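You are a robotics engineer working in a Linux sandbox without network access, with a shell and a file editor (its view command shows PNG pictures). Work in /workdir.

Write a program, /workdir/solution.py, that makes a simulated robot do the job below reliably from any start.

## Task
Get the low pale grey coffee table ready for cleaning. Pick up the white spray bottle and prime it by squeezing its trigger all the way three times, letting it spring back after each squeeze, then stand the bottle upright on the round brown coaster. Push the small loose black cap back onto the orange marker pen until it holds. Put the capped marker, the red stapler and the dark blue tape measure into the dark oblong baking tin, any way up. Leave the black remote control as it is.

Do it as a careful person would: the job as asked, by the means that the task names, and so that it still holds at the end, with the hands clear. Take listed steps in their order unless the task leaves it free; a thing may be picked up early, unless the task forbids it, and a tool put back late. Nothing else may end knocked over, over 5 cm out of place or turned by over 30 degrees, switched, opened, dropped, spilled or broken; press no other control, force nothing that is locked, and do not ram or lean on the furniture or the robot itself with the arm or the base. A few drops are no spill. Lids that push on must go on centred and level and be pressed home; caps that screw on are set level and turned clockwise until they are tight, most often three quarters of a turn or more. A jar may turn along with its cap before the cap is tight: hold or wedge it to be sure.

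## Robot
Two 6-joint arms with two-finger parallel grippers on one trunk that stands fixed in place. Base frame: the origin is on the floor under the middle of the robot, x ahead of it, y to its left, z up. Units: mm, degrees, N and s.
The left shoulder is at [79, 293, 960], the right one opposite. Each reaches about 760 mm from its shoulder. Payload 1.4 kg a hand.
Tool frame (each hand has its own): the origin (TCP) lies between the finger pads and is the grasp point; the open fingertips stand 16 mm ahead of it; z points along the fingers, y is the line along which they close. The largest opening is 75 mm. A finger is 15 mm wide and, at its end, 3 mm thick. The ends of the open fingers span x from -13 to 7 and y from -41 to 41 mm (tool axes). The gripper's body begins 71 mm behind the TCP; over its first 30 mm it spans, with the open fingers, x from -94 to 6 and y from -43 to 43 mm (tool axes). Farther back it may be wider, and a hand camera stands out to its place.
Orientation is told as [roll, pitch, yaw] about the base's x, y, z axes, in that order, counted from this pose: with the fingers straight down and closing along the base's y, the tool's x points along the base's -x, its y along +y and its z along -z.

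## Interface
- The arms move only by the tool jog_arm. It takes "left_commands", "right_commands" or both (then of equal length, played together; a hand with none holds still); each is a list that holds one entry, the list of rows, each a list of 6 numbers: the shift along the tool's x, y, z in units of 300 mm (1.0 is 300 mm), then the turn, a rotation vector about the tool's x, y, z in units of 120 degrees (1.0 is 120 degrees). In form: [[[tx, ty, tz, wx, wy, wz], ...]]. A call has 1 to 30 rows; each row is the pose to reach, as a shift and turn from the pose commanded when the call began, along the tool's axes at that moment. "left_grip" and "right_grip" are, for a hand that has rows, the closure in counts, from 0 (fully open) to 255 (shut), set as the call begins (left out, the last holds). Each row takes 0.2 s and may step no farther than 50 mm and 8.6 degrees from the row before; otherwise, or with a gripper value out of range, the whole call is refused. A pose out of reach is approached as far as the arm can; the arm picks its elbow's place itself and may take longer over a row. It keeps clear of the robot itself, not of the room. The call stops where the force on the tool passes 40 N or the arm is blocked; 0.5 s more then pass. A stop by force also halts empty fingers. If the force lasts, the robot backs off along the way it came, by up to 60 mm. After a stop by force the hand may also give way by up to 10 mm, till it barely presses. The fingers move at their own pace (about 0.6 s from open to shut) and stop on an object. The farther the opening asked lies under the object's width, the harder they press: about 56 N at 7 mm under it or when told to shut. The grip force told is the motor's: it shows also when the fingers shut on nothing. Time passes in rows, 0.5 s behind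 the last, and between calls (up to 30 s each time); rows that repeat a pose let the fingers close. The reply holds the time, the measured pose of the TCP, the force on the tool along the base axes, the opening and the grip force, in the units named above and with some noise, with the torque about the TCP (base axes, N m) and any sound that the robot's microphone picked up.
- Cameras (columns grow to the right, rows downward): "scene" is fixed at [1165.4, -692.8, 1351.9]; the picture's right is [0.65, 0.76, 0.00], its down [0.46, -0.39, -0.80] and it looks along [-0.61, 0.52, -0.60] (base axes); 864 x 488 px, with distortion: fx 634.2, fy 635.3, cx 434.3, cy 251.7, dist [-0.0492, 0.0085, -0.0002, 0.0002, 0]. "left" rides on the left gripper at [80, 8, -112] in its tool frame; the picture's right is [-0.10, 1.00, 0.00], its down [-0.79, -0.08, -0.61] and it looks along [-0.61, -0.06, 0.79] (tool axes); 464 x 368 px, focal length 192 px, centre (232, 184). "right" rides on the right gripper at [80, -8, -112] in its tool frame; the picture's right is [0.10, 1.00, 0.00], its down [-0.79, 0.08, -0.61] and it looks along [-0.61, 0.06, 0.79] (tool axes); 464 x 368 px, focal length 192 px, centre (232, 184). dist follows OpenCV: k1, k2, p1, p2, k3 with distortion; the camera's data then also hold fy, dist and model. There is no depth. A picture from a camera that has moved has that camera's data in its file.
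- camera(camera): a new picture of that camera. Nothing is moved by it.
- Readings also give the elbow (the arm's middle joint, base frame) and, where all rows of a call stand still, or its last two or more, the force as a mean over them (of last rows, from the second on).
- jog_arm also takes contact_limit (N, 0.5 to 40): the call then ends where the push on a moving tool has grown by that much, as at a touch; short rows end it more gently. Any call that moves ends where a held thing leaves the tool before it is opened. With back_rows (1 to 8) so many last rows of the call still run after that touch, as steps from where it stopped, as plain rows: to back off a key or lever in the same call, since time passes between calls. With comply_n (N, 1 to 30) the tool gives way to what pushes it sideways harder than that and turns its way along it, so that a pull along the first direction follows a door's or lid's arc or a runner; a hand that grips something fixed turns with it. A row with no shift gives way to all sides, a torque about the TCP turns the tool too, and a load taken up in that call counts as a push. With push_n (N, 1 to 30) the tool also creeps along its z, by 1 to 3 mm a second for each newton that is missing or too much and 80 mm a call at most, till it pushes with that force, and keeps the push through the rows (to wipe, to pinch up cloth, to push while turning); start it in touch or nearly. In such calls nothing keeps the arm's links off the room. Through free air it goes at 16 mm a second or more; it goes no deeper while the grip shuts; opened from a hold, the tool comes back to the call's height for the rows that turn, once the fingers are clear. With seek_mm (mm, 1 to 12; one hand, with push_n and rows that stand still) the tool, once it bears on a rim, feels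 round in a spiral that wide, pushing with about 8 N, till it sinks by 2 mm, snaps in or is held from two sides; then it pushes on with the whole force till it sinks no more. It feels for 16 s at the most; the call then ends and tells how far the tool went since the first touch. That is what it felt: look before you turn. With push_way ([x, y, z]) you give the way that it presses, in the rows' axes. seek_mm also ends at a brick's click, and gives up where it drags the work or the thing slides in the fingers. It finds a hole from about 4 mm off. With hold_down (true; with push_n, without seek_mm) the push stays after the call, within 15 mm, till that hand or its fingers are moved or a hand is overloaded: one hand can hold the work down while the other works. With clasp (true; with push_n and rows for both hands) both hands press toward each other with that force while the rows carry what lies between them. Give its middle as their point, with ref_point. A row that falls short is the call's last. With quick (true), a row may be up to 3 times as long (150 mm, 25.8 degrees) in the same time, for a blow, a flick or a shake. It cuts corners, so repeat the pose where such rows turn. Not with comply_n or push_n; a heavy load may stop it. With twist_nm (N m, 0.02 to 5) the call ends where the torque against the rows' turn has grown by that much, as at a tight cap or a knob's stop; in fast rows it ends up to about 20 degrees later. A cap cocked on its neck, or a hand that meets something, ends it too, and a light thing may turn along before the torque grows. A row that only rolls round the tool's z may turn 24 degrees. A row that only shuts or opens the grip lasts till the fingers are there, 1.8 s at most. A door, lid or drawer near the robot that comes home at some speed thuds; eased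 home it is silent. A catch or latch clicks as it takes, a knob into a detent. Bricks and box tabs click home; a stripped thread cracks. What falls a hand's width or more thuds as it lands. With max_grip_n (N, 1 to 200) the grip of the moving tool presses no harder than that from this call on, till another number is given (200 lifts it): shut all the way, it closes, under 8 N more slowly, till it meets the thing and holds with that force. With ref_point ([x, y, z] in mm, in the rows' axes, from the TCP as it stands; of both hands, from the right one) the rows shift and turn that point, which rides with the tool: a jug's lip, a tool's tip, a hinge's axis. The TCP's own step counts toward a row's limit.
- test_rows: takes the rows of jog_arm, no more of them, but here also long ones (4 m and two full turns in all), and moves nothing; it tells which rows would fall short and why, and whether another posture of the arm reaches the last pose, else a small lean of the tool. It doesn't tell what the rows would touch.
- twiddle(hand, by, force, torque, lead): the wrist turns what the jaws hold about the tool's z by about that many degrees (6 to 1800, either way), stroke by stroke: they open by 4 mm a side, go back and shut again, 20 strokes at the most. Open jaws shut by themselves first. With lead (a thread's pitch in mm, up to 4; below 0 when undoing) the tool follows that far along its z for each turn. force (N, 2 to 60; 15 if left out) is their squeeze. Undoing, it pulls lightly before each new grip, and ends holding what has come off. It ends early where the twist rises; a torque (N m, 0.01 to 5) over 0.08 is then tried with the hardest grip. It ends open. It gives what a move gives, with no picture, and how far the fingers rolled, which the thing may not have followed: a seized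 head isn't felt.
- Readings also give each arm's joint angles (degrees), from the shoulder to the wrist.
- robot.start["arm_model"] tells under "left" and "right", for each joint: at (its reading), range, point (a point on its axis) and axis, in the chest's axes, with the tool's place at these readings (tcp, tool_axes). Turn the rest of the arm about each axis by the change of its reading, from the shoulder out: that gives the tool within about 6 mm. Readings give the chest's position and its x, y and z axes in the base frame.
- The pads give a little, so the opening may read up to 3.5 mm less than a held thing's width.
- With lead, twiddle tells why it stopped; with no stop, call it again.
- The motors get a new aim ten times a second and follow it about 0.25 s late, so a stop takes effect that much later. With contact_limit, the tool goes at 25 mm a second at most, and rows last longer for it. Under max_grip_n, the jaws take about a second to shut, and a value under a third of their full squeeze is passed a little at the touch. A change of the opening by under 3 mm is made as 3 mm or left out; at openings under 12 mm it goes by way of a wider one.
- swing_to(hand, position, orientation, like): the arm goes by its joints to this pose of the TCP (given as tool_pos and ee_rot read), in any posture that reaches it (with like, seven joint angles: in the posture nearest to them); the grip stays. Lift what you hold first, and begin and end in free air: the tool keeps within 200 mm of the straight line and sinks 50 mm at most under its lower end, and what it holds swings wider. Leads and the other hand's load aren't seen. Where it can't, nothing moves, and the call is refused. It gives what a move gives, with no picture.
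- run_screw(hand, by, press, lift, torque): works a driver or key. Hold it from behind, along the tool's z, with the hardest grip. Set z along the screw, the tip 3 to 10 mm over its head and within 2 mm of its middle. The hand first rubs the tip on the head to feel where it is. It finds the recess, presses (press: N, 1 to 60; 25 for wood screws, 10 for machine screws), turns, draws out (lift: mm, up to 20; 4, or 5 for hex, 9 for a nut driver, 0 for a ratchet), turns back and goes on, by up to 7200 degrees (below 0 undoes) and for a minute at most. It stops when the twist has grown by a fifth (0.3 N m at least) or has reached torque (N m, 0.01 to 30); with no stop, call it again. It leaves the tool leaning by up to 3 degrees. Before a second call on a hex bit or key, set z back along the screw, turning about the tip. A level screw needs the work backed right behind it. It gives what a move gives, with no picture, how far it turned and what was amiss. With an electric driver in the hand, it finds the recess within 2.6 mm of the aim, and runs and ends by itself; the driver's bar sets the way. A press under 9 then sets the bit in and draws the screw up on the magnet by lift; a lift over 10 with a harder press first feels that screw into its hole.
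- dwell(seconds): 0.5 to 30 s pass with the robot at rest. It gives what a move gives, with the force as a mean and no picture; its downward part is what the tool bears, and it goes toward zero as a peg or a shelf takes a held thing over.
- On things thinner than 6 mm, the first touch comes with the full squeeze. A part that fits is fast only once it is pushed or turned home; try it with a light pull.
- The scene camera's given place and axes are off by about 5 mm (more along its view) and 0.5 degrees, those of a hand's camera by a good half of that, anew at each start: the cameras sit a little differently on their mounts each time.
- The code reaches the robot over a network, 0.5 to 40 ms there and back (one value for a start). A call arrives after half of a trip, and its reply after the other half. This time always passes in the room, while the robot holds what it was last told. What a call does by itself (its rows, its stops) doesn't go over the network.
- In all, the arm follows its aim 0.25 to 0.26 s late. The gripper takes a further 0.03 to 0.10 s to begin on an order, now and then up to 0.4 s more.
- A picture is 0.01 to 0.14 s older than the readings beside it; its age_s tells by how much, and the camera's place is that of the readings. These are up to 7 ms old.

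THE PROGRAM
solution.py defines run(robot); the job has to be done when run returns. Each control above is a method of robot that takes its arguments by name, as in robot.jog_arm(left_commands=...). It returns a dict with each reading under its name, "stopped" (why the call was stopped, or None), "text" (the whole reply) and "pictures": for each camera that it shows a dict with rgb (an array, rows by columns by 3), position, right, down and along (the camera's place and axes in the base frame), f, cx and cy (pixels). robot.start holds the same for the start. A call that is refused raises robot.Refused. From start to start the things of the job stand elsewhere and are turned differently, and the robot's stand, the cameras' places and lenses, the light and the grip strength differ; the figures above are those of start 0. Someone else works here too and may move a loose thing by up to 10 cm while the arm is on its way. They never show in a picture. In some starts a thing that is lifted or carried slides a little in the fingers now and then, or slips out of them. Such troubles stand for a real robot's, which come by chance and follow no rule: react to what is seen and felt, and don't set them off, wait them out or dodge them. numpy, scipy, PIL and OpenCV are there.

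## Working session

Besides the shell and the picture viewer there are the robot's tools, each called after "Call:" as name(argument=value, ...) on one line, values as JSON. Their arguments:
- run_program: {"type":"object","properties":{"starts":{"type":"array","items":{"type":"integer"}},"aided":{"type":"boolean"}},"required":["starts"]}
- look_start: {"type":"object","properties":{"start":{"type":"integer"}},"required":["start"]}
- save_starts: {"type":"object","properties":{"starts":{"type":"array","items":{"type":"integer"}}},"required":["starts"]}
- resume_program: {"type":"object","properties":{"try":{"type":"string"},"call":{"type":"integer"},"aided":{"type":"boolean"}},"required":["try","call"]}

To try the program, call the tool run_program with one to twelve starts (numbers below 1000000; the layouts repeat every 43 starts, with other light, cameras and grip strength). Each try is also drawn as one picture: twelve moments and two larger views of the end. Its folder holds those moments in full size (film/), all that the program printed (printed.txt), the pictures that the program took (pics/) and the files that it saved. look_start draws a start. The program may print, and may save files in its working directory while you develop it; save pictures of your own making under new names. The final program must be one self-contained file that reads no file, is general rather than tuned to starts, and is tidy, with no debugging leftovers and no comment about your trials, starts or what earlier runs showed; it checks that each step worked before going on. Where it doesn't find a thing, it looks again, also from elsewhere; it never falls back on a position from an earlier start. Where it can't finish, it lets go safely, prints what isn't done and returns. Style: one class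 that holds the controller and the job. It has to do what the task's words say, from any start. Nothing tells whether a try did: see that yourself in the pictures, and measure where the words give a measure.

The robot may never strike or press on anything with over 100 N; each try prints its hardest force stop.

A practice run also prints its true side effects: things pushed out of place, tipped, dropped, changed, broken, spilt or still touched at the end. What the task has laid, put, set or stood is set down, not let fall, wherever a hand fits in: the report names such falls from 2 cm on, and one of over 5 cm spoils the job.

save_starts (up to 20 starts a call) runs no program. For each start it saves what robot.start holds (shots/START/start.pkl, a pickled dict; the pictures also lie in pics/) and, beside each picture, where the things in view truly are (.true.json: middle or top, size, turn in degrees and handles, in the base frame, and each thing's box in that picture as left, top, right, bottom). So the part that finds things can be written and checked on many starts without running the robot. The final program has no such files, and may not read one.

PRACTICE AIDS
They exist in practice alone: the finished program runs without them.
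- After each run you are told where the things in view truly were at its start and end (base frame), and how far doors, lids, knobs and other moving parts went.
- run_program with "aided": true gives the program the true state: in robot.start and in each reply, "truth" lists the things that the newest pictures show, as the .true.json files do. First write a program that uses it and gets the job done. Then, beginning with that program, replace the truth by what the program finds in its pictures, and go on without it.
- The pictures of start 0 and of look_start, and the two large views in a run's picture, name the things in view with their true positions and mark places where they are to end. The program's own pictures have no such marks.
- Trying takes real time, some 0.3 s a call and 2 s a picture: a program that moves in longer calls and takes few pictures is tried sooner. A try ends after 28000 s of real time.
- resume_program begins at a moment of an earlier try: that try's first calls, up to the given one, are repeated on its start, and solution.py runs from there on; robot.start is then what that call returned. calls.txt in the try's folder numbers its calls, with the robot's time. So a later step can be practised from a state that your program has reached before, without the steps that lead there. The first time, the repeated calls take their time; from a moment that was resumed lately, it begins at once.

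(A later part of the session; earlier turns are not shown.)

```bash
cd /workdir && cat src/f_motion.py src/k_job.py
```

```text
    # Moving the arms.

    def readings_for(self, hand, poses):
        """The joint readings at which a tool is truly at one or many poses."""
        return joints_for(hand, inverse(self.trunk()) @ poses) - self.bias(hand)

    def solve(self, hand, pose, excess=0):
        """The joint readings for a pose; None if it is out of reach."""
        joints = self.readings_for(hand, pose)
        return joints if np.all((LOWEST - excess <= joints) & (joints <= HIGHEST + excess)) else None

    def solids(self, name, pose=None):
        pose = self.pose(name) if pose is None else pose
        return placed(pose, TIN_WALLS if name == "tin" else SHAPES[name])

    def obstacles(self, *without):
        """The trunk, and the arms and things but for those named and what they hold."""
        parts = list(TRUNK)
        for hand in SIDE.keys() - without:
            parts += arm_shape(self.links(hand), self.opening(hand))
        for name, thing in self.things.items():
            if name not in without and thing.holder not in without:
                parts += self.solids(name)
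        for name, pose in self.packed.items():
            parts += self.solids(name, self.pose("tin") @ pose)
        return parts

    def load(self, hand):
        """The parts that a hand carries, in its own axes."""
        return [part for name, thing in self.things.items() if thing.holder == hand
                for part in self.solids(name, thing.pose)]

    def room(self, hand, joints, opening, obstacles, load=(), credit=8):
        """How far an arm and its load stay from the obstacles and the table.

        Fingers and load may go down to the table; they count as higher by a credit.
        """
        links = self.links(hand, joints)
        arm, load = arm_shape(links, opening)[1:], placed(links[6], load)
        heights = np.array([part.points[:, 2].min() - TABLE for part in arm + load])
        heights[len(arm) - 6:] += credit
        return min(gap(arm + load, obstacles), heights.min())

    def leeway(self, aims):
        """How far apart the robot's controller takes the arms to be at commanded joints."""
        shapes = {hand: arm_shape(link_poses(hand, aims[hand] if hand in aims else self.aim(hand)),
                                  self.opening(hand)) for hand in SIDE}
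        return min(gap(*shapes.values()), *(gap(shapes[hand][1:], TRUNK) for hand in aims))

    def mishap(self, hand, what, joints=None):
        """Returns the error for a mishap, and has later plans avoid the arm's posture."""
        self.arms[hand].mishaps.append(self.joints(hand) if joints is None else joints)
        return RuntimeError(what)

    def aim(self, hand):
        return joints_for(hand, self.arms[hand].command)

    def send(self, commands, **options):
        """Plays lists of commanded poses, one for each moving hand; returns any stop."""
        rows = {}
        for hand, poses in commands.items():
            back = inverse(self.arms[hand].command)
            twists = np.array([to_twist(back @ pose) for pose in poses])
            rows[hand + "_commands"] = [np.c_[twists[:, 3:] / 300, twists[:, :3] / 120].tolist()]
        if max(np.abs(row).max() for row in rows.values()) > 0.03:
            verdict = self.robot.test_rows(**rows)["text"]
            if "would fall short" in verdict:
                LOG(verdict[:600])  #DEV
                raise self.mishap(hand, "the arm can't follow its path", joints_for(hand, poses[-1]))
        self.note(self.robot.jog_arm(**rows, **options))
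        stopped = self.reply["stopped"] or ("out of reach" in self.reply["text"] and "out of reach")
        for hand, poses in commands.items():
            arm = self.arms[hand]
            arm.command = tool_reading(self.reply, hand) if stopped else poses[-1]
            arm.adrift = arm.adrift or bool(stopped)
        if stopped: LOG('STOP', stopped, [l for l in self.reply['text'].split('\n') if 'reach' in l])  #DEV
        self.check_holds()
        return stopped

    def drive(self, hand, path, pace, **options):
        """Takes an arm along a path of joint readings, pace mm a row; returns any stop.

        The command leads the path by the joints' friction, by the load and by
        the sag that was left after the last move.
        """
        arm, aims = self.arms[hand], []
        middle = carry(self.things[arm.held].pose, 80 * Z * (arm.held == "bottle")) if arm.held else 0 * Z
        for before, joints in zip(path, path[1:]):
            arm.way = np.where(abs(joints - before) > 0.08, np.sign(joints - before), arm.way)
            links = self.links(hand, joints)
            weight = WEIGHTS.get(arm.held, 0) * Z
            bearing = yielding(links, carry(links[6], middle), weight)
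            aims.append(joints + arm.sag + bearing + friction(links) * arm.way)
        poses = paced([arm.command] + [tool_at(hand, aim) for aim in aims], pace)
        poses.append(poses[-1])
        turned = sum(angle for _, angle in map(apart, poses, poses[1:]))
        for chunk in np.array_split(poses, int(max(len(poses) / 30.5, turned / 130)) + 1):
            stopped = self.send({hand: chunk}, **options)
            if stopped:
                arm.way = np.zeros(6)
                return stopped
        print(json.dumps([hand,arm.held,*[x.tolist() for x in (path[0],path[-1],aims[-1],self.joints(hand),arm.way,yielding(links, carry(links[6], middle), Z))],self.reply['t']]),file=open('drive.txt','a'))  #DEV
        arm.sag = np.clip(arm.sag + path[-1] - self.joints(hand), -MOST_SAG, MOST_SAG)
        return None

    def line(self, hand, goal, pace=20, **options):
        """Takes a tool straight to a pose; returns any stop."""
        path = [self.solve(hand, pose, 3) for pose in between(self.tool(hand), goal, 10)]
        if any(joints is None for joints in path):
            raise self.mishap(hand, "a pose is out of reach")
        return self.drive(hand, [self.joints(hand)] + path, pace, **options)

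    def glide(self, hand, goal, pace=20, within=np.inf):
        """Takes a tool straight through free air, and corrects it till it is near enough."""
        for _ in range(4):
            stopped = self.line(hand, goal, pace)
            distance, angle = apart(self.tool(hand), goal)
            LOG('glide', hand, round(distance,1), round(angle,1))  #DEV
            if stopped or (distance < within and angle < within / 2):
                break
        if stopped or distance > within + 6 + WEIGHTS.get(self.arms[hand].held, 0):
            raise self.mishap(hand, "the arm met something")

    def relax(self, hand):
        """Commands an arm to where it is, so that it neither bears nor presses."""
        arm = self.arms[hand]
        arm.sag = arm.way = np.zeros(6)
        self.send({hand: paced([arm.command, tool_at(hand, self.joints(hand))], 15)[-30:]})

    def route(self, hand, goal, margin):
        """A path of joint readings that keeps a margin from everything, or None.

        Near its ends the path may be as close to things as the ends are.
        """
        start, obstacles, load = self.joints(hand), self.obstacles(hand), self.load(hand)
        level = self.arms[hand].held == "bottle" and all(
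            (self.links(hand, joints)[6] @ self.things["bottle"].pose)[2, 2] > 0.95 for joints in (start, goal))

        def room(joints):
            if level and not self.stays_level(hand, joints):
                return -99
            return min(self.room(hand, joints, self.opening(hand), obstacles, load),
                       self.leeway({hand: joints}) + 15)

        ends = [(joints, room(joints)) for joints in (start, goal)]

        def spare(joints):
            return room(joints) - min(
                margin, *(free - 4 + margin / 160 * travel(end, joints) for end, free in ends))

        @functools.cache
        def is_free(i, j):
            a, b, along = stops[i], stops[j], 10
            while along < travel(a, b):
                free = spare(a + (b - a) * along / travel(a, b))
                if free < 0:
                    return False
                along += 8 + free
            return True

        stops = [self.solve(hand, pose) for end in (start, goal) for way in (40, 90, 160)
                 for tool in [self.links(hand, end)[6]]
                 for pose in (shift(z=way) @ tool, tool @ shift(z=-way))]
        for centre in [start, goal, (start + goal) / 2, parked(hand)] * 9:
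            stops.append(np.clip(centre + self.random.normal([0, -15, 5, 0, 0, 0], 18), LOWEST, HIGHEST))
        stops = [self.levelled(hand, stop) if level else stop for stop in stops if stop is not None]
        stops = [start, goal] + [stop for stop in stops if stop is not None and spare(stop) > 0]
        queue, reached = [(0, (0,))], set()
        while queue:
            cost, way = heapq.heappop(queue)
            if way[-1] in reached or (way[1:] and not is_free(*way[-2:])):
                continue
            if way[-1] == 1:
                return [start] + [joints for i, j in zip(way, way[1:]) for joints in np.linspace(
                    stops[i], stops[j], int(travel(stops[i], stops[j]) / 15) + 2)[1:]]
            reached.add(way[-1])
            here = stops[way[-1]]
            for i, stop in enumerate(stops):
                detour = travel(here, stop) + travel(stop, goal) - travel(here, goal)
                heapq.heappush(queue, (cost + detour + 25 * (i != 1), (*way, i)))
        return None

    def stays_level(self, hand, joints):
        """Whether a hand at these joint readings leans much as it does now."""
        return self.links(hand, joints)[6][2, :3] @ self.tool(hand)[2, :3] > np.cos(20 * RAD)

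    def levelled(self, hand, joints):
        """Joint readings near given ones at which the held thing is upright."""
        pose, grip = self.links(hand, joints)[6], self.hold(hand).pose
        thing = pose @ inverse(grip)
        upright = turn(Z, heading(thing[:2, 0])) @ grip
        return self.solve(hand, shift(*pose[:3, 3] - upright[:3, 3]) @ upright)

    def move(self, hand, goal):
        """Takes an arm through free air to a pose, or to given joint readings."""
        arm = self.arms[hand]
        goal = self.solve(hand, goal, 2) if goal.ndim == 2 else goal
        if goal is None:
            raise RuntimeError("a pose is out of reach")
        if arm.adrift and self.room(hand, self.joints(hand), self.opening(hand),
                                    self.obstacles(hand), self.load(hand)) > 20:
            self.anchor(hand)
        path = self.route(hand, goal, 28) or self.route(hand, goal, 20) or self.route(hand, goal, 10)
        if not path:
            raise self.mishap(hand, "no free path", goal)
        if self.drive(hand, path, 28 if arm.held else 42):
            raise RuntimeError("the arm met something")

    def anchor(self, hand):
        """Makes the robot's commanded pose, vague after a stop, the one on record."""
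        arm = self.arms[hand]
        angles = Rotation.from_matrix((arm.command @ FINGERS_DOWN)[:3, :3]).as_euler("xyz", degrees=True)
        try:
            self.note(self.robot.swing_to(
                hand=hand, position=arm.command[:3, 3].tolist(), orientation=angles.tolist(),
                like=list(self.reply[hand + "_joint angles"])))
            arm.adrift = False
        except self.robot.Refused as refusal:
            LOG('anchor refused', refusal)  #DEV
            arm.adrift = True

    def park(self, hand):
        if travel(self.joints(hand), parked(hand)) > 60:
            self.move(hand, parked(hand))

    def outlying(self, places):
        """How far places (x, y) are outside the field where things may be laid."""
        return np.maximum((places @ self.field[:, :2].T + self.field[:, 2]).max(axis=1), 0)

    def make_way(self, hand, goal, margin=60):
        """Takes an arm out of the other's way to given joint readings. A load stays over the table."""
        if not self.arms[hand].held or goal is None:
            return self.park(hand)
        other, tool, load = OTHER[hand], self.tool(hand), self.load(hand)
        obstacles = self.obstacles(hand)
        swept = [part for joints in np.linspace(self.joints(other), goal, 4)
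                 for part in arm_shape(self.links(other, joints), 75)]
        places = box(range(280, 560, 40), range(-480, 481, 40), (TABLE + 110, TABLE + 190, TABLE + 290))
        poses = np.array([shift(*place - tool[:3, 3]) @ spun(tool, spin)
                          for place in places for spin in (-60, -30, 0, 30, 60)])
        postures = self.readings_for(hand, poses)
        costs = strain(hand, postures) + self.outlying(poses[:, :2, 3]) / 30

        def judge(joints):
            parts = arm_shape(self.links(hand, joints), 14) + placed(self.links(hand, joints)[6], load)
            free = gap(parts, swept, margin) >= margin and self.room(hand, joints, 14, obstacles, load) > 35
            return 0 if free else np.inf

        cost, joints = cheapest([(cost + travel(self.joints(hand), joints) / 300, joints)
                                 for cost, joints in zip(costs, postures) if cost < np.inf], judge, 1000, 1)[:2]
        return self.move(hand, joints if cost < np.inf else parked(hand))

    def set_grip(self, hand, opening, force=200):
        counts = int(np.clip(round(255 * (1 - opening / 75)), 0, 255))
        self.send({hand: [self.arms[hand].command] * 2}, max_grip_n=force, **{hand + "_grip": counts})

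    def wait(self, seconds):
        self.note(self.robot.dwell(seconds=seconds))
        self.check_holds()

    def check_holds(self):
        """Raises if a thing has left the fingers; it is then sought under the hand."""
        for hand, arm in self.arms.items():
            if arm.held and self.opening(hand) < arm.width - 5:
                name = arm.held
                self.let_go(hand, 60)
                self.things[name].lost = True
                raise RuntimeError(f"the {name} slipped from the fingers")

    def let_go(self, hand, doubt):
        """Notes that what a hand held now rests on the table."""
        arm = self.arms[hand]
        pose = settled(arm.held, self.pose(arm.held))
        if arm.held == "bottle" and np.linalg.norm((pose - self.pose("coaster"))[:2, 3]) < 30:
            pose = shift(z=6) @ pose
        self.register(arm.held, pose, on_table(pose, doubt, doubt))
        arm.held, arm.sag = None, np.zeros(6)

    # Looking.

    def picture(self, camera):
        return make_view(camera, self.robot.camera(camera=camera)["pictures"][camera])

    def look(self, camera):
        """Takes a picture and returns the names of the things seen in it."""
        view = self.picture(camera)
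        seen = self.study(view)
        SHOW(self, view)  #DEV
        return seen

    def survey(self):
        """Looks over the table with all cameras, to find the things and the robot's errors."""
        for hand in SIDE:
            self.anchor(hand)
            self.set_grip(hand, 75)
            self.glide(hand, shift(z=max(10, 830 - self.tool(hand)[2, 3])) @ self.tool(hand), 40)
            self.park(hand)
        shots = [(self.reply, self.picture("scene"))]
        for hand, side in SIDE.items():
            for x, y, yaw, tilt, roll in SURVEY:
                self.move(hand, aimed((x, y * side, 820), yaw * side, tilt, roll * side))
                shots.append((self.reply, self.picture(hand)))
            self.park(hand)
        SAVE('shots', shots)  #DEV
        self.digest(shots)
        if len(self.things) < 4:
            raise RuntimeError("too few things show on the table")
        self.chart_table(shots)

    def chart_table(self, shots):
        """Notes the field where things may be laid: among the things, and on bare
        table between the arms, well away from its edges."""
        now, votes = self.reply, 0
        grid = np.stack(np.meshgrid(np.arange(100, 700, 10), np.arange(-400, 400, 10),
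                                    [TABLE]), axis=-1)[:, :, 0]
        for self.reply, view in shots:
            seen = carry(inverse(self.eye(view.camera)), grid)
            pixels = np.clip(project(view, seen), -10, 2000)
            usable = look_up(view, self.clear_view(view, "tin")[None], 0, pixels) & (seen[..., 2] > 40)
            votes = votes + usable * (sample(view.pale, pixels) - 0.6)
        self.reply = now
        bare = grid[minimum_filter(votes, 17, mode="constant") > 0]
        SAVE('votes', votes)  #DEV
        self.field = ConvexHull([*bare[:, :2], *(self.pose(name)[:2, 3] for name in self.things)]).equations

    def digest(self, shots):
        """Goes over the survey's pictures three times, each time from better guesses."""
        now = self.reply
        for wanted in (PLAIN_THINGS, PLAIN_THINGS, ()):
            if not wanted:
                for name in PLAIN_THINGS + FAINT_THINGS:
                    self.elect(name, shots)
            self.spread += 0.1 * self.prior
            for name, thing in self.things.items():
                self.register(name, thing.pose, on_table(thing.pose, 6, 3))
            for reply, view in shots:
                self.note(reply)
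                if view.camera in SIDE:
                    self.match_fingers(view)
                self.study(view, 0)
                for name in wanted:
                    if name not in self.things:
                        self.seek(view, name, np.inf)
                if not wanted: SHOW(self, view)  #DEV
            LOG('sightings', {n: t.sightings for n, t in self.things.items()})  #DEV
            if wanted:
                self.things = {name: thing for name, thing in self.things.items() if thing.sightings > 1}
        self.note(now)

    def elect(self, name, shots):
        """Of the poses that single pictures suggest for a thing, takes the one that all support best."""
        poses, views = [self.things.pop(name).pose] if name in self.things else [], []
        for self.reply, view in shots:
            eye, clear = self.eye(view.camera), self.clear_view(view, name)
            views.append((view, inverse(eye), clear))
            score, pose = search(view, eye, name, RESTS[name][:1], clear, 0, np.inf)
            if score > 0.62 and all(np.max(apart(pose, known)) > 8 for known in poses):
                poses.append(pose)

        def support(pose):
            spread = on_table(pose, 3.5, 2) + np.diag([0.5, 0.5, 0.5, 2, 2, 2])
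            fits = [(view, back, clear, fit_shape(view, SHAPES[name], back @ pose, spread, clear, name))
                    for view, back, clear in views]
            return sum(fit.shown * (likeness(view, name, back @ pose, fit, clear) - 0.6)
                       for view, back, clear, fit in fits if fit and fit.shown > 0.4)

        votes = [support(pose) for pose in poses]
        LOG('elect', name, [(round(v,2), *p[:2,3].round(), round(heading(p[:2,0]+p[:2,2]))) for v,p in zip(votes,poses)])  #DEV
        if max(votes, default=0) > 0.2:
            pose = poses[np.argmax(votes)]
            self.register(name, pose, on_table(pose, 6, 3))

    def viewpoints(self, hand, name):
        """Tool poses to look for a thing from: first on its last place, then on all the table."""
        poses = [aimed((x, y * SIDE[hand], 820), yaw * SIDE[hand], tilt, roll * SIDE[hand])
                 for x, y, yaw, tilt, roll in SURVEY]
        if name in self.things:
            place = self.pose(name)[:3, 3]
            yaw = heading(place - arm_base(hand))
            near = [aimed(place, yaw + swing, tilt) @ shift(x=-50, z=-back)
                    for swing in (0, 35, -35) for back, tilt in ((170, 10), (200, 35), (330, 25))]
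            near = [pose for pose in near if np.isfinite(self.reach(hand, pose)[0]) and self.room(
                hand, self.readings_for(hand, pose), 75, self.obstacles(hand)) > 45 and (
                name != "bottle" or pose[2, 3] > TABLE + 300)]
            poses = near[::2][:3] + poses
        return poses

    def find(self, name):
        """Looks for a thing that isn't where it was, from more and more places."""
        def shows(camera):
            view = self.picture(camera)
            found = name in self.study(view) or self.seek(view, name, np.inf)
            SHOW(self, view, 'find ' + name)  #DEV
            return found

        if name in self.things:
            self.wait(1.5)
        self.withdraw()
        if shows("scene"):
            return
        place = self.pose(name)[:3, 3] if name in self.things else np.zeros(3)
        for hand in sorted(SIDE, key=lambda hand: np.linalg.norm(place - arm_base(hand))):
            if not self.arms[hand].held:
                self.set_grip(hand, 75)
                for pose in self.viewpoints(hand, name):
                    self.make_way(OTHER[hand], self.solve(hand, pose))
                    self.move(hand, pose)
                    if shows(hand):
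                        return
                self.park(hand)
                if shows("scene"):
                    return
        raise RuntimeError(f"the {name} can't be found")

    def locate(self, *names):
        """Finds those of the named things whose place isn't known."""
        for name in names:
            if name not in self.things or self.things[name].lost:
                self.find(name)

    # The job.

    def withdraw(self):
        """Draws the hands back from whatever they were at."""
        if {arm.held for arm in self.arms.values()} == {"pen", "cap"}:
            hand, (aside, away) = self.things["cap"].holder, self.seating()
            if aside < 30 and away < 50:
                self.line(hand, shift(*(60 - away) * self.pose("pen")[:3, 2]) @ self.tool(hand), 6)
        for hand, arm in sorted(self.arms.items(), key=lambda entry: entry[1].held is not None):
            tool, obstacles, load = self.tool(hand), self.obstacles(hand), self.load(hand)

            def room(pose):
                joints = self.solve(hand, pose, 3)
                return -np.inf if joints is None else min(
                    20, self.room(hand, joints, self.opening(hand), obstacles, load))

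            goal = max([shift(z=way) @ tool if arm.held else tool @ shift(z=-way)
                        for way in (0, 25, 50, 75, 100)], key=room)
            if apart(tool, goal)[0] > 1:
                arm.sag = np.zeros(6)
                self.line(hand, goal, 10)

    def attempt(self, step, tries=ATTEMPTS):
        """Does a step, looking about and starting it anew after any mishap."""
        for mishaps in range(tries):
            for action in [self.withdraw, lambda: self.look("scene")] * (mishaps > 0) + [step]:
                try:
                    action()
                    if action is step:
                        return True
                except (RuntimeError, self.robot.Refused) as trouble:
                    self.troubles.append(str(trouble))
                    LOG('TROUBLE', trouble, [(f.name,f.lineno) for f in traceback.extract_tb(trouble.__traceback__)[1:]])  #DEV
        return False

    def clear_hands(self):
        self.withdraw()
        for hand in SIDE:
            self.park(hand)

    def check_bottle(self):
        """Makes sure that the bottle still stands on the coaster."""
        self.look("scene")
        self.stand_bottle()

    def run(self):
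        steps = {"prime the bottle": self.prime_bottle,
                 "stand the bottle on the coaster": self.stand_bottle,
                 "cap the pen": self.cap_pen,
                 "put the marker in the tin": lambda: self.stow("marker"),
                 "put the stapler in the tin": lambda: self.stow("stapler"),
                 "put the tape measure in the tin": lambda: self.stow("tape")}
        undone = list(steps)
        if self.attempt(self.survey):
            for title, step in steps.items():
                CHECK(self, title.split()[0] + title.split()[2])  #DEV
                if self.attempt(step):
                    undone.remove(title)
                else:
                    self.attempt(self.empty_hands)
            title = "stand the bottle on the coaster"
            self.attempt(self.clear_hands)
            if title not in undone and not self.attempt(self.check_bottle, 3):
                undone.append(title)
                self.attempt(self.empty_hands)
        self.attempt(self.clear_hands)
        if self.troubles:
            print("Mishaps:", "; ".join(dict.fromkeys(self.troubles)))
        print("Not done: " + "; ".join(undone) if undone else "The job is done.")


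def run(robot):
    Job(robot).run()
```

```bash
cd /workdir && cat src/g_handling.py src/h_bottle.py src/j_tin.py
```

```text
    # Planning. A purpose is a function that tells what it costs to do a step with
    # a hand and a grip, after checking so many ways of doing it against the
    # obstacles (with 0, by reach alone). What can't be done costs infinitely much.

    def reach(self, hand, poses):
        """What it costs an arm to work at each of some poses, and to draw back or rise from it."""
        poses = np.reshape(poses, (-1, 4, 4))
        postures = [self.readings_for(hand, near)
                    for near in (poses, poses @ shift(z=-STAND_OFF), shift(z=25) @ poses)]
        return 0.7 * sum(strain(hand, joints) for joints in postures) + self.distrust(hand, postures[0])

    def distrust(self, hand, postures):
        """A cost for postures near those in which an arm had a mishap."""
        return sum(2 * np.exp(-(np.nan_to_num(travel(postures, joints)) / 130) ** 2)
                   for joints in self.arms[hand].mishaps)

    def crowding(self, hand, pose, opening, obstacles, load=()):
        """What it costs to work at a pose as near to the obstacles as it is."""
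        room = self.room(hand, self.readings_for(hand, pose), opening, obstacles, load, 16)
        if room > 0:
            back = self.readings_for(hand, pose @ shift(z=-STAND_OFF))
            room = min(room, self.room(hand, back, opening, obstacles, (), 16))
        return 4 * ramp(room, 16, 0) ** 2 if room > 0 else np.inf

    def taker(self, name, rest, purpose, *without):
        """A function that finds the best way (cost, hand, grip) to take a thing at a pose."""
        obstacles, known = self.obstacles(name, *SIDE, *without), {}

        def serves(hand, grip, most):
            key = hand, grip.pose.tobytes(), most
            if key not in known:
                known[key] = purpose(hand, grip, most)
            return known[key]

        def best(pose, most=400):
            def judge(hand, grip):
                swept = [] if np.allclose(grip.pose, grip.entry) else self.solids(name, inverse(grip.pose))
                cost = self.crowding(hand, pose @ grip.entry, grip.opening, obstacles, swept)
                return cost + serves(hand, grip, 20) - serves(hand, grip, 0) if cost < np.inf else cost

            return cheapest([(cost + grip.cost + serves(hand, grip, 0), hand, grip)
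                             for hand, arm in self.arms.items() if arm.held in (None, name)
                             for cost, grip in zip(self.reach(hand, pose @ entries), grips(name, rest))
                             if cost < np.inf and (grip.firm or purpose is any_grip)], judge, most)

        entries = np.reshape([grip.entry for grip in grips(name, rest)], (-1, 4, 4))
        return best

    def lays(self, hand, grip, name, costs, poses, most, *onto):
        """The cheapest of some poses to lay a thing at: the cost and the pose."""
        costs = costs + self.reach(hand, poses @ grip.pose)
        obstacles = most and self.obstacles(name, *SIDE, *onto)
        load = most and self.solids(name, inverse(grip.pose))
        return cheapest(zip(costs, poses), lambda pose: self.crowding(
            hand, pose @ grip.pose, grip.width + RELEASE, obstacles, load), most, most // 5 + 1)[:2]

    def best_take(self, name, purpose, *without):
        """The best way (cost, hand, grip) to take a thing where it is, with some others gone."""
        pose = self.pose(name)
        return self.taker(name, way_of_resting(name, pose), purpose, *without)(pose)

    def spots(self, name, kept_free):
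        """Poses on the table where a thing has room."""
        others = self.obstacles(name, *SIDE) + list(kept_free)
        grid = box(np.arange(200, 720, 30), np.arange(-480, 481, 30), (0,))
        grid = grid[self.outlying(grid[:, :2]) < 10]
        poses = [shift(*place) @ turn(Z, yaw) @ RESTS[name][0]
                 for place in grid for yaw in range(0, 1 if name == "cap" else 360, 20)]
        poses = [poses[i] for i in self.random.permutation(len(poses))[:1200]]
        return np.array([pose for pose in poses if gap(self.solids(name, pose), others, 25) >= 25])

    def waypoint(self, hand, name, purpose, kept_free=()):
        """Where to lay a held thing so that a hand can take it for a purpose, or
        failing that, well within reach."""
        grip, here = self.hold(hand), self.pose(name)[:2, 3]
        taker, spots = self.taker(name, 0, purpose), self.spots(name, kept_free)
        costs = self.reach(hand, spots @ grip.pose) + np.linalg.norm(spots[:, :2, 3] - here, axis=1) / 200
        costs = [cost + taker(pose, 0)[0] if cost < np.inf else cost for cost, pose in zip(costs, spots)]
        cost, pose = cheapest(zip(costs, spots), lambda pose: (
            taker(pose, 20)[0] + self.lays(hand, grip, name, 0, pose[None], 1)[0]), 100)[:2]
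        if cost == np.inf:
            costs = np.linalg.norm(spots[:, :2, 3] - MIDDLE, axis=1) / 40
            cost, pose = self.lays(hand, grip, name, costs, spots, 60)
        if cost == np.inf:
            raise RuntimeError(f"no free place for the {name}")
        return pose

    # Taking and laying down.

    def hold(self, hand):
        """The grip that a hand has on its load."""
        arm = self.arms[hand]
        return Grip(inverse(self.things[arm.held].pose), None, arm.width, 0, 0, True)

    def loosen(self, name):
        """Allows for a thing's having moved on the table, or slid in the fingers."""
        thing = self.things[name]
        if thing.holder:
            rates = lever(np.eye(4), thing.pose)
            self.register(name, thing.pose, rates * SLIDING**2 @ rates.T, thing.holder)
        else:
            self.register(name, settled(name, thing.pose), on_table(settled(name, thing.pose), 10, 5))

    def confirm(self, camera, name):
        """Looks at a thing; raises unless it and its neighbours are about where they were."""
        before = {other: self.pose(other) for other, thing in self.things.items() if not thing.lost}
        if name not in self.look(camera) or any(self.things[other].lost for other in before):
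            self.look("scene")
        if self.things[name].lost:
            raise RuntimeError(f"the {name} was not where it had been")
        for other, pose in before.items():
            distance, angle = apart(pose, self.pose(other))
            near = apart(self.pose(name), self.pose(other))[0] < 250
            if (distance > 25 and near) or (other == name and angle > 15):
                self.wait(2.5)
                self.look(camera)
                raise RuntimeError(f"the {other} has been moved")

    def check_way(self, hand, pose, opening, *without):
        """Raises if something has got in the way of a tool at a pose."""
        joints = self.solve(hand, pose, 3)
        if joints is None or self.room(hand, joints, opening, self.obstacles(hand, *without),
                                       self.load(hand), 16) < -2.5:
            raise RuntimeError("the hand has no room")

    def check_load(self, hand):
        """Looks how a thing now sits in a hand."""
        self.loosen(self.arms[hand].held)
        self.look("scene")
        self.look(hand)

    def take(self, name, hand, grip):
        self.make_way(OTHER[hand], self.solve(hand, self.pose(name) @ grip.entry))
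        self.set_grip(hand, grip.opening)
        self.move(hand, self.pose(name) @ grip.entry @ shift(z=-STAND_OFF))
        self.loosen(name)
        for back, pace, within in ((38, 12, 3), (18, 8, 1.8)):
            self.confirm(hand, name)
            self.check_way(hand, self.pose(name) @ grip.entry, grip.opening, name)
            self.glide(hand, self.pose(name) @ grip.entry @ shift(z=-back), pace, within)
        self.line(hand, self.pose(name) @ grip.entry, 5)
        held = inverse(self.tool(hand)) @ self.pose(name) @ grip.entry @ inverse(grip.pose)
        LOG('take', name, hand, 'off', to_twist(held @ grip.pose), 'grip', to_twist(grip.pose).round())  #DEV
        if apart(held, inverse(grip.pose))[0] > 7:
            raise self.mishap(hand, f"the fingers didn't get round the {name}")
        self.things[name].handled = True
        self.set_grip(hand, 0)
        LOG('width', self.opening(hand), grip.width, self.reply[hand+'_grip_force'])  #DEV
        if abs(self.opening(hand) + 1 - grip.width) > 5:
            self.set_grip(hand, grip.opening)
            raise self.mishap(hand, f"the fingers missed the {name}")
        held = shift(y=-held[1, 3]) @ held
        self.register(name, held, np.zeros((6, 6)), hand)
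        self.loosen(name)
        self.arms[hand].held, self.arms[hand].width = name, self.opening(hand)
        self.glide(hand, shift(z=25) @ self.tool(hand), 8, 10)
        self.look(hand)

    def lay(self, hand, target, base=None):
        """Sets a held thing down at a pose, which is given in the axes of a base if there is one."""
        arm, name = self.arms[hand], self.arms[hand].held

        def above(height):
            frame = self.pose(base) if base else np.eye(4)
            return shift(z=height) @ frame @ target @ inverse(self.things[name].pose)

        self.make_way(OTHER[hand], self.solve(hand, above(0)))
        self.move(hand, above(85 if base == "tin" else 25))
        before = above(0)
        self.check_load(hand)
        if (base and self.things[base].lost) or apart(before, above(0))[0] > 25:
            raise RuntimeError(f"the {base or name} has moved")
        self.check_way(hand, above(0), arm.width + RELEASE, "coaster" if base == "coaster" else name)
        self.glide(hand, above(12), 10, 3)
        self.line(hand, above(-4), 4)
        LOG('lay', name, hand, 'off', to_twist(inverse(above(0)) @ self.tool(hand)))  #DEV
        if self.tool(hand)[2, 3] > above(18)[2, 3]:
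            raise self.mishap(hand, f"the {name} met something on its way down")
        self.relax(hand)
        self.let_go(hand, 6)
        self.set_grip(hand, arm.width + RELEASE)
        self.glide(hand, self.tool(hand) @ shift(z=-STAND_OFF), 12)

    def clear_beside(self, name):
        """Moves aside one of the job's loose things that keeps the hands from another."""
        for other in ("pen", "cap", "marker", "stapler", "tape"):
            if other != name and other in self.things and not self.things[other].holder:
                cost, hand, grip = self.best_take(name, any_grip, other)
                cost, *choice = self.best_take(other, any_grip) if cost < np.inf else (cost,)
                if cost < np.inf:
                    joints = self.readings_for(hand, self.pose(name) @ grip.entry)
                    kept_free = arm_shape(self.links(hand, joints), 75)
                    self.take(other, *choice)
                    return self.lay(choice[0], self.waypoint(choice[0], other, any_grip, kept_free))
        raise RuntimeError(f"no way to get hold of the {name}")

    def ready(self, name, purpose):
        """Shifts a thing on the table till a hand can take it for a purpose; returns hand and grip."""
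        for _ in range(5):
            holder = self.things[name].holder
            if holder:
                self.lay(holder, self.waypoint(holder, name, purpose))
                self.look(holder)
            cost, *choice = self.best_take(name, purpose)
            LOG('ready', name, round(cost,2))  #DEV
            if cost < np.inf:
                return choice
            cost, *choice = self.best_take(name, any_grip)
            if cost < np.inf:
                self.take(name, *choice)
            elif any(arm.held for arm in self.arms.values()):
                self.empty_hands()
            else:
                self.clear_beside(name)
        raise RuntimeError(f"no good way to hold the {name}")

    def empty_hands(self):
        """Lays whatever the hands hold on the table."""
        for hand, arm in self.arms.items():
            if arm.held:
                self.lay(hand, self.waypoint(hand, arm.held, any_grip))

    def serves(self, name, purpose):
        """Whether a thing is held in a way that serves a purpose well enough."""
        holder = self.things[name].holder
        return holder and purpose(holder, self.hold(holder), 60) < 8

    def fetch(self, name, purpose):
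        """Gets a thing into a hand in a way that serves a purpose; returns the hand."""
        if not self.serves(name, purpose):
            self.take(name, *self.ready(name, purpose))
        return self.things[name].holder
    # The bottle: one hand holds its head, the other pinches trigger and collar.

    def on_coaster(self, hand, grip, most):
        """The cost and the pose of standing the bottle on the coaster."""
        return self.lays(hand, grip, "bottle", 0, self.pose("coaster") @ shift(z=6) @ YAWS, most, "coaster")

    def squeezer(self):
        """A function that finds, for a hand and its grip, the best way to work the trigger:
        the cost, the bottle's pose, and the other hand's pose in the bottle's axes."""
        obstacles, here = self.obstacles("bottle", *SIDE), self.pose("bottle")[:3, 3]
        places = [place for place in box(range(330, 640, 30), range(-210, 211, 30), (TABLE + 50, TABLE + 105))
                  if gap([solid(None, ring(0, 56) + place, ring(270, 56) + place)], obstacles) > 25]
        poses = np.concatenate([shift(*place) @ YAWS for place in places] * len(PINCHES))
        pinches = np.repeat(PINCHES, len(poses) // len(PINCHES), axis=0)
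        costs = np.linalg.norm((poses[:, :3, 3] - here) * [1, 1, 3], axis=1) / 300
        costs = {hand: costs + self.outlying(poses[:, :2, 3]) / 40 + self.reach(OTHER[hand], poses @ pinches)
                 for hand in SIDE}

        def best(hand, grip, most):
            def judge(pose, pinch):
                other, joints = OTHER[hand], self.readings_for(hand, pose @ grip.pose)
                if min(self.leeway({hand: joints, other: self.readings_for(other, pose @ pinch @ shift(z=-back))})
                       for back in (0, STAND_OFF)) < 8:
                    return np.inf
                holder = arm_shape(self.links(hand, joints), grip.width)
                return (self.crowding(hand, pose @ grip.pose, grip.width, obstacles)
                        + self.crowding(other, pose @ pinch, 75, obstacles + holder))

            some = np.flatnonzero(costs[hand] < np.inf)
            sums = costs[hand][some] + self.reach(hand, poses[some] @ grip.pose)
            return cheapest([(sums[i], poses[some[i]], pinches[some[i]])
                             for i in np.argsort(sums)[:1 + 8 * most]], judge, 8 * most, most // 5 + 1)

        return best

    def squeeze(self, hand, pinch, force):
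        """Pinches the trigger once and lets it spring back; returns whether it went all the way."""
        self.loosen("bottle")
        self.confirm(hand, "bottle")
        self.glide(hand, self.pose("bottle") @ pinch, 8, 2)
        self.set_grip(hand, 0, force)
        heard = self.reply["text"]
        self.wait(0.8)
        home = "click" in heard + self.reply["text"] or SQUEEZED - 7 < self.opening(hand) < SQUEEZED
        LOG('squeezed', self.opening(hand), home)  #DEV
        self.squeezes += home
        self.set_grip(hand, 75)
        self.wait(0.8)
        return home

    def prime_bottle(self):
        if self.squeezes >= 3:
            return
        self.locate("bottle", "coaster")
        squeezer = self.squeezer()
        hand = self.fetch("bottle", lambda hand, grip, most: np.inf if grip.pose[2, 3] < 235 else (
            squeezer(hand, grip, most)[0] / 2 + min(self.on_coaster(hand, grip, most)[0], 5)))
        other, (cost, pose, pinch) = OTHER[hand], self.squeezer()(hand, self.hold(hand), 80)
        LOG('squeeze plan', round(cost,2), pose is not None and pose[:3,3])  #DEV
        if cost == np.inf:
            raise RuntimeError("no place to work the trigger")
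        self.park(other)
        self.set_grip(other, 75)
        self.move(hand, pose @ self.hold(hand).pose)
        self.check_load(hand)
        self.glide(hand, pose @ self.hold(hand).pose, 10, 5)
        self.move(other, self.pose("bottle") @ pinch @ shift(z=-STAND_OFF))
        self.confirm(other, "bottle")
        self.glide(other, self.pose("bottle") @ pinch @ shift(z=-35), 8, 2)
        while self.squeezes < 3:
            if not (self.squeeze(other, pinch, PINCH_FORCE) or self.squeeze(other, pinch, 200)):
                raise self.mishap(other, "the trigger doesn't go all the way")
        self.glide(other, self.tool(other) @ shift(z=-STAND_OFF), 12)

    def bottle_stands(self):
        """Whether the bottle stands free, upright and on the middle of the coaster."""
        x, y = (inverse(self.pose("coaster")) @ self.pose("bottle"))[:2, 3]
        return not self.things["bottle"].holder and np.hypot(x, y) < 18 and self.pose("bottle")[2, 2] > 0.99

    def stand_bottle(self):
        self.locate("bottle", "coaster")
        if not self.bottle_stands():
            hand = self.fetch("bottle", lambda *way: self.on_coaster(*way)[0])
            self.park(OTHER[hand])
            self.check_load(hand)
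            cost, pose = self.on_coaster(hand, self.hold(hand), 60)
            if cost == np.inf:
                raise RuntimeError("the coaster is out of reach")
            self.lay(hand, inverse(self.pose("coaster")) @ pose, "coaster")
            self.confirm(hand, "bottle")
        if not self.bottle_stands():
            raise RuntimeError("the bottle isn't on the coaster")
    # The tin.

    def in_tin(self, name, corner, hand, grip, most):
        """The cost and the pose of laying a thing in its slot of the tin."""
        costs, poses = berths(name, corner)
        return self.lays(hand, grip, name, costs, self.pose("tin") @ poses, most)

    def choose_corner(self):
        """The mirror image of the slots that the hands serve best."""
        def cost(name, corner):
            def purpose(*way):
                return self.in_tin(name, corner, *way)[0]

            easiest = min(grip.cost + purpose(hand, grip, 0) for hand in SIDE
                          for grip in grips(name, 0) if grip.opening == grip.width + 28)
            if name not in self.things:
                return min(easiest, 30)
            holder = self.things[name].holder
            direct = (purpose(holder, self.hold(holder), 0) if holder
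                      else self.taker(name, 0, purpose)(self.pose(name), 0)[0])
            return min(direct, easiest + 3, 30)

        corners = list(itertools.product((1, -1), repeat=2))
        costs = [[cost(name, corner) for name in SLOTS] for corner in corners]
        LOG('corners', np.round(costs,1).tolist())  #DEV
        return corners[np.sum(costs, axis=1).argmin()]

    def is_over_tin(self, name):
        x, y = (inverse(self.pose("tin")) @ self.pose(name))[:2, 3]
        return abs(x) < 112 and abs(y) < 54

    def stow(self, name):
        if name in self.packed:
            return
        if name == "marker" and "pen" in self.things:
            raise RuntimeError("the pen has no cap on")
        self.locate("tin")
        try:
            self.locate(name)
        except RuntimeError:
            # What fell over the tin and shows nowhere else lies in it.
            if name not in self.things or not self.is_over_tin(name):
                raise
        if self.things[name].holder or not self.is_over_tin(name):
            self.corner = self.corner or self.choose_corner()
            hand = self.fetch(name, lambda *way: self.in_tin(name, self.corner, *way)[0])
            cost, pose = self.in_tin(name, self.corner, hand, self.hold(hand), 60)
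            if cost == np.inf:
                raise RuntimeError("the tin is out of reach")
            self.lay(hand, inverse(self.pose("tin")) @ pose, "tin")
            self.look(hand)
        if not self.is_over_tin(name):
            raise RuntimeError(f"the {name} isn't in the tin")
        self.packed[name] = inverse(self.pose("tin")) @ self.pose(name)
        del self.things[name]
```

```bash
cd /workdir && cat src/c_shapes.py src/cc_grips.py
```

```text
# Shapes are lists of convex parts. A standing thing has its origin under its
# middle; the pen and the cap have theirs in the middle, with z toward the tip.

Part = namedtuple("Part", "colour points planes centre radius")


def solid(colour, *point_sets):
    points = np.vstack(point_sets)
    hull = ConvexHull(points)
    centre = (points.min(axis=0) + points.max(axis=0)) / 2
    return Part(colour, points[hull.vertices], np.unique(hull.equations.round(3), axis=0),
                centre, np.linalg.norm(points - centre, axis=1).max())


def ring(z, long, wide=None, corner=None, x=0):
    """A level circle, or a rectangle with round corners, by its half sizes."""
    wide = wide or long
    corner = corner or wide
    angles = np.arange(7.5, 360, 15) * RAD
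    cos, sin = np.cos(angles), np.sin(angles)
    return np.c_[x + np.sign(cos) * (long - corner) + corner * cos,
                 np.sign(sin) * (wide - corner) + corner * sin, z + 0 * cos]


def slab(half, *profile):
    """A profile in the x-z plane, drawn out to both sides."""
    return np.array([(x, y, z) for x, z in profile for y in (-half, half)], float)


def box(xs, ys, zs):
    return np.array(list(itertools.product(xs, ys, zs)), float)


def placed(pose, shape):
    """A shape carried to a pose."""
    back = inverse(pose)
    return [Part(part.colour, carry(pose, part.points), part.planes @ back,
                 carry(pose, part.centre), part.radius) for part in shape]


def parting(a, b):
    """A lower bound of the distance between two parts, by Gilbert's descent."""
    way, best = a.points.mean(axis=0) - b.points.mean(axis=0), -np.inf
    for _ in range(14):
        nearest = a.points[(a.points @ way).argmin()] - b.points[(b.points @ way).argmax()]
        best = max(best, nearest @ way / np.sqrt(way @ way + 1e-9))
        step = nearest - way
        way = way + step * min(max(-way @ step / (step @ step + 1e-9), 0), 1)
    return best


def gap(these, those, most=60.0):
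    """A lower bound of the distance between two shapes, negative where they overlap."""
    if not those:
        return most
    rough = np.linalg.norm(np.array([a.centre for a in these])[:, None]
                           - [b.centre for b in those], axis=2)
    rough -= np.add.outer([a.radius for a in these], [b.radius for b in those])
    for i, j in zip(*np.nonzero(rough < most)):
        a, b, bound = these[i], those[j], rough[i, j]
        for one, other in ((a, b), (b, a)):
            if bound < most:
                heights = (one.points @ other.planes[:, :3].T).min(axis=0) + other.planes[:, 3]
                bound = max(bound, heights.max())
        if -25 < bound < min(most, 14):
            bound = max(bound, parting(a, b))
        most = min(most, bound)
    return most


TABLE = 452
SHAPES = {
    "tin": [solid("dark", ring(0, 104.6, 44.7, 6), ring(67.5, 119.1, 58.6, 12)),
            solid("dark", ring(67.5, 125, 65.2, 17.6), ring(69.5, 125, 65.2, 17.6))],
    "coaster": [solid("brown", ring(0, 48), ring(6, 48))],
    "bottle": [
        solid("teal", ring(208.7, 16.1, x=2), ring(226, 16.1, x=2)),
        solid("teal", ring(226, 10.3, x=2), ring(239, 10.3, x=2)),
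        solid("teal", box((-55.5, -44.1), (-7.4, 7.4), (252.3, 266.9))),
        solid("teal", slab(6.4, (-37.7, 247), (-30.5, 245), (-44.1, 220.9), (-38.2, 220.9))),
        solid("teal", slab(6.4, (-44.1, 220.9), (-38.2, 220.9), (-41.4, 201.3), (-37.1, 201.3))),
        solid(None, slab(12.5, (-43, 249), (-43, 270), (24, 268), (34, 260), (38, 246),
                         (16, 238), (-10, 240))),
        solid(None, slab(12.5, (16, 238), (38, 246), (42, 232), (37, 226))),
        solid(None, ring(178, 13, x=2), ring(207, 13, x=2)),
        solid(None, ring(0, 54, 29, x=2), ring(100, 54, 29, x=2), ring(130, 41, 25, x=2),
              ring(178, 14, x=2))],
    "stapler": [
        solid("dark", ring(0, 74.3, 18.5, 11.9), ring(6.6, 74.3, 18.5, 11.9)),
        solid("red", slab(15.7, (-70.6, 46.1), (-70.2, 51), (69.4, 27.2), (69.5, 36.4)),
              slab(17.8, (-39.4, 44.2), (-39.2, 52.8), (21.1, 35.8), (19.7, 46.2)),
              slab(11.1, (-66.1, 56.4), (-30, 59), (10, 55.3), (45.4, 47.4), (65.1, 39.2))),
        solid(None, box((36, 66), (-14, 14), (8, 28))),
        solid(None, slab(9, (-70, 32), (-70, 45), (36, 20), (36, 32)))],
    "pen": [solid("orange", ring(-61.9, 6.8), ring(41.6, 6.8)),
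            solid("orange", ring(41.6, 4.85), ring(53.1, 4.85)),
            solid(None, ring(53.1, 1.8), ring(62, 1.5))],
    "tape": [solid("dark", slab(15, (-27.3, 0.6), (-35.7, 9.6), (-36.1, 32.3), (-31.1, 50.3),
                                (-18.1, 62.4), (0, 67.2), (16.6, 63.6), (28.3, 53),
                                (33.9, 30.6), (35.5, 1.3)))],
    "remote": [solid("dark", ring(1, 22.5, 85, 5), ring(17, 22.5, 85, 5))],
    "cap": [solid("dark", ring(-15.5, 7), ring(15.5, 7))],
}
MOUTH = 43.5  # where the cap's mouth sits on the pen
SHAPES["marker"] = [SHAPES["pen"][0], *placed(shift(z=MOUTH + 15.5), SHAPES["cap"])]
PEN_TIP = [solid("orange", ring(5, 6.8), ring(41.6, 6.8)), *SHAPES["pen"][1:],
           solid(None, ring(-61.9, 6.8), ring(5, 6.8))]
TIN_WALLS = ([solid(None, side * box((-105, 105), (43, 45), (0,)),
                    side * box((-125, 125), (57.5, 65.2), (69.5,)))
              for side in ([1, 1, 1], [1, -1, 1])]
             + [solid(None, side * box((103, 105), (-45, 45), (0,)),
                      side * box((118, 125), (-65, 65), (69.5,)))
                for side in ([1, 1, 1], [-1, 1, 1])])
# The tin's foot fades into its shadow, so only the edge of its mouth is fitted.
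EDGES = {"tin": [solid("dark", ring(69, 119, 59, 12), ring(69.5, 119, 59, 12))]}
WEIGHTS = {"bottle": 8, "stapler": 2.4, "tape": 2.2}  # N
SYMMETRY = {"tin": 180, "remote": 180, "coaster": 5}
MAIN_PART = {"stapler": 1}
ROUGHNESS = {"tin": 1.2, "tape": 1.0, "stapler": 0.8, "remote": 0.7, "pen": 0.25, "cap": 0.25,
             "marker": 0.25}

# The ways a thing can rest on the table, the usual one first.

UPRIGHT = shift(z=TABLE)
RESTS = {name: [UPRIGHT] for name in SHAPES}
RESTS["pen"] = RESTS["marker"] = [shift(z=TABLE + 6.8) @ turn(Y, 90)]
RESTS["cap"] = [shift(z=TABLE + 15.5), shift(z=TABLE + 7) @ turn(Y, 90)]
for _name, _half in (("bottle", 29), ("stapler", 18), ("tape", 16)):
    RESTS[_name] += [shift(z=TABLE + _half) @ turn(X, angle) for angle in (90, -90)]


def way_of_resting(name, pose):
    return int(np.argmax([rest[2, :3] @ pose[2, :3] for rest in RESTS[name]]))


def settled(name, pose):
    """The resting pose nearest to a pose."""
    if name == "cap" and pose[2, 2] < -0.7:
        pose = pose @ turn(X, 180)
    if name in ("pen", "cap", "marker") and abs(pose[2, 2]) < 0.7:
        pose = pose @ turn(Z, heading(-pose[2, :2]))
    rest = RESTS[name][way_of_resting(name, pose)]
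    spin = pose[:3, :3] @ rest[:3, :3].T
    yaw = heading([spin[0, 0] + spin[1, 1], spin[1, 0] - spin[0, 1]])
    return shift(*pose[:2, 3]) @ turn(Z, yaw) @ rest


# The robot: parts in the axes of the link that carries them; 6 is the tool.

TRUNK = [solid(None, box((-90, 150), (-440, 440), (830, 915))),
         solid(None, box((-90, 90), (-90, 90), (0, 830)))]
ARM = {1: [solid(None, box((-42, 42), (-50, 50), (30, 305)))],
       2: [solid(None, box((-95, 0), (-42, 42), (0, 60)), box((-92, -28), (-38, 38), (275,)))],
       3: [solid(None, box((-90, 32), (-36, 36), (20, 106)))],
       6: [solid(None, ring(-190, 31, x=-44), ring(-101, 31, x=-44)),
           solid(None, box((-94, 6), (-43, 43), (-101, -63))),
           solid(None, box((-14, 80), (-14, 14), (-130, -116))),
           solid(None, slab(22, (72, -117), (88, -104), (107, -127), (92, -141)))]}
FINGER_LEVELS = [(16, -7, 7, 3), (-10, -25, 7.5, 7), (-38, -46, 8, 15.5), (-53, -72, 8, 21),
                 (-71, -94, 8, 24)]
FINGER_RINGS = [box((back, front), (0, thick), (z,)) for z, back, front, thick in FINGER_LEVELS]
FINGER = [solid("dark", *FINGER_RINGS[:2]), solid(None, *FINGER_RINGS[1:3]),
          solid(None, *FINGER_RINGS[2:])]
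MIRROR = np.diag([1.0, -1, 1, 1])


def fingers(opening):
    return (placed(shift(y=opening / 2), FINGER)
            + placed(shift(y=-opening / 2) @ MIRROR, FINGER))


def arm_shape(links, opening):
    """The parts of an arm: those behind the wrist first, the fingers last."""
    return ([part for link, parts in ARM.items() for part in placed(links[link], parts)]
            + placed(links[6], fingers(opening)))


# A grip has a tool's pose in a thing's axes, as it holds and as it comes in. If
# it comes in askew, the closing fingers turn the thing. One that isn't firm only
# serves to bring a thing nearer. For each way that a thing rests, PADS tells
# where the pads go (x, y, height), the hand's headings, the width and a cost.

Grip = namedtuple("Grip", "pose entry width opening cost firm")
ALONG, ROUND = (0, 180), range(0, 360, 15)
PADS = {
    ("bottle", 0): [((x, 0, 254 - x / 7), ALONG, 25, abs(x) / 30) for x in (-14, 0, 14)]
    + [((2, 0, z), ROUND, 29.5, 1.5) for z in (187, 194)],
    ("stapler", 0): [((x, 0, 44 - x / 7), ALONG, 35.5, abs(x) / 40) for x in (-25, 0, 25)],
    ("tape", 0): [((x, 0, z), ALONG, 31, abs(x) / 25 + (z - 44) / 15)
                  for x, z in ((0, 44), (-14, 44), (14, 44), (0, 55))],
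    ("pen", 0): [((x, 0, 7), ALONG, 13.6, abs(x) / 100) for x in (-46, -35, -22, -10, 20)],
    ("marker", 0): [((x, 0, 7), ALONG, 13.6, abs(x) / 100) for x in (-40, -20, 0, 20)],
    ("cap", 0): [((0, 0, 25), ROUND, 14, 0), ((0, 0, 29), ROUND, 14, 1.5)],
    ("cap", 1): [((0, 0, 7), ALONG, 14, 0)],
}
# A stapler on its side is taken at the hinge, where the fingers can't work it.
for _rest, _side in ((1, -1), (2, 1)):
    PADS["bottle", _rest] = [((2, 190 * _side, 29), (90, 270), 26, 0)]
    PADS["stapler", _rest] = [((57, 22 * _side, 20), ALONG, 44, 0)]
    PADS["tape", _rest] = [((0, 33.6 * _side, height), ALONG, 66.5, 0) for height in (20, 28)]
YAWS = turn(Z, range(0, 360, 10))
TILTS = (-30, -20, -10, 0, 10, 20, 30, 39, 46, 52, 57, 62, 68, 76, 85)
# The ways to come in: how far askew, how far leaning to a side, the spare
# opening, and how far the fingers stay short. The crooked ones are for long reaches.
ENTRIES = [(0, 0, 28, 0), (0, 0, 18, 0), (0, 0, 11, 0), (0, 0, 24, 9)]
CROOKED = {"bottle": [(18, 0, 36, 0)],
           "stapler": [(15, 0, 33, 0), (30, 0, 40, 0), (0, 26, 30, 6), (0, 38, 30, 6)],
           "tape": [(15, 0, 33, 0), (30, 0, 44, 6)],
           "pen": [(20, 0, 38, 0), (40, 0, 50, 0)], "marker": [(20, 0, 38, 0)],
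           "cap": [(0, 0, 24, 12.5)]}


def lowest(shape):
    return min(part.points[:, 2].min() for part in shape)


def hand_shape(pose, opening):
    return placed(pose, ARM[6] + fingers(opening))


@functools.cache
def grips(name, rest):
    """The grips on a thing that rests in a given way."""
    resting, found = RESTS[name][rest], []
    thing = placed(resting, SHAPES[name])
    entries = ENTRIES + sorted({(side * askew, side * lean, spare, short) for side in (1, -1)
                                for askew, lean, spare, short in CROOKED[name] if rest == 0})
    for (x, y, height), yaws, width, cost in PADS[name, rest]:
        for yaw, tilt, (askew, lean, spare, short) in itertools.product(yaws, TILTS, entries):
            if short and height < 20:
                continue
            pose = aimed((x, y, TABLE + height + abs(lean) / 13), yaw, tilt)
            pose = spun(pose, lean, turn(Z, yaw)[:3, 0]) @ shift(z=-short)
            pose[2, 3] += max(0, TABLE + 1.5 - lowest(placed(pose, FINGER)))
            entry, opening = spun(pose, askew), min(width + spare, 75)
            hands = [hand_shape(entry @ shift(z=-back), opening) for back in (0, 25)]
            hands.append(hand_shape(pose, width + 8))
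            if (lowest(hands[0][:4]) > TABLE + 6 and lowest(hands[0]) > TABLE + 1
                    and all(gap(hand, thing, 2) > 1.5 for hand in hands)):
                awkward = ((tilt / 60) ** 2 + max(0, 28 - spare) / 14
                           + (abs(askew) + abs(lean)) / 10 + short / 4)
                found.append(Grip(inverse(resting) @ pose, inverse(resting) @ entry, width, opening,
                                  cost + awkward, not lean and abs(askew) < 25 and short < 10))
    return found


# The hand that works the trigger comes from either side, with its camera up.

PINCHES = [aimed((-13, 0, 208), yaw, tilt, 180) @ shift(z=-4) for yaw in (90, -90) for tilt in (75, 88)]
SQUEEZED = 51  # the opening with the trigger home, at the most
PINCH_FORCE = 35  # N

# Where the things go in the tin (x, y, yaw), so that all three have room.

SLOTS = {"marker": (-24, -24, 0), "stapler": (-24, 13, 0), "tape": (78, 0, 90)}


@functools.cache
def berths(name, corner):
    """The costs and poses of a thing in the tin's axes, for one mirror image of the slots."""
    x, y, yaw = SLOTS[name]
    found = []
    for rest, flip, lean, dip, nudge in itertools.product(
            RESTS[name], (0, 180), (0, 10, -10, 20, -20), (0, 7, -7), (0, 7, -7)):
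        pose = turn(Z, yaw + flip) @ turn(X, lean) @ turn(Y, dip) @ rest
        points = np.vstack([part.points for part in placed(pose, SHAPES[name])])
        low, high = points.min(axis=0), points.max(axis=0)
        place = np.multiply((x, y + nudge), corner) - (low + high)[:2] / 2
        found.append((abs(lean) / 15 + abs(dip) / 7 + abs(nudge) / 20, shift(*place, 2 - low[2]) @ pose))
    return tuple(map(np.array, zip(*found)))
```

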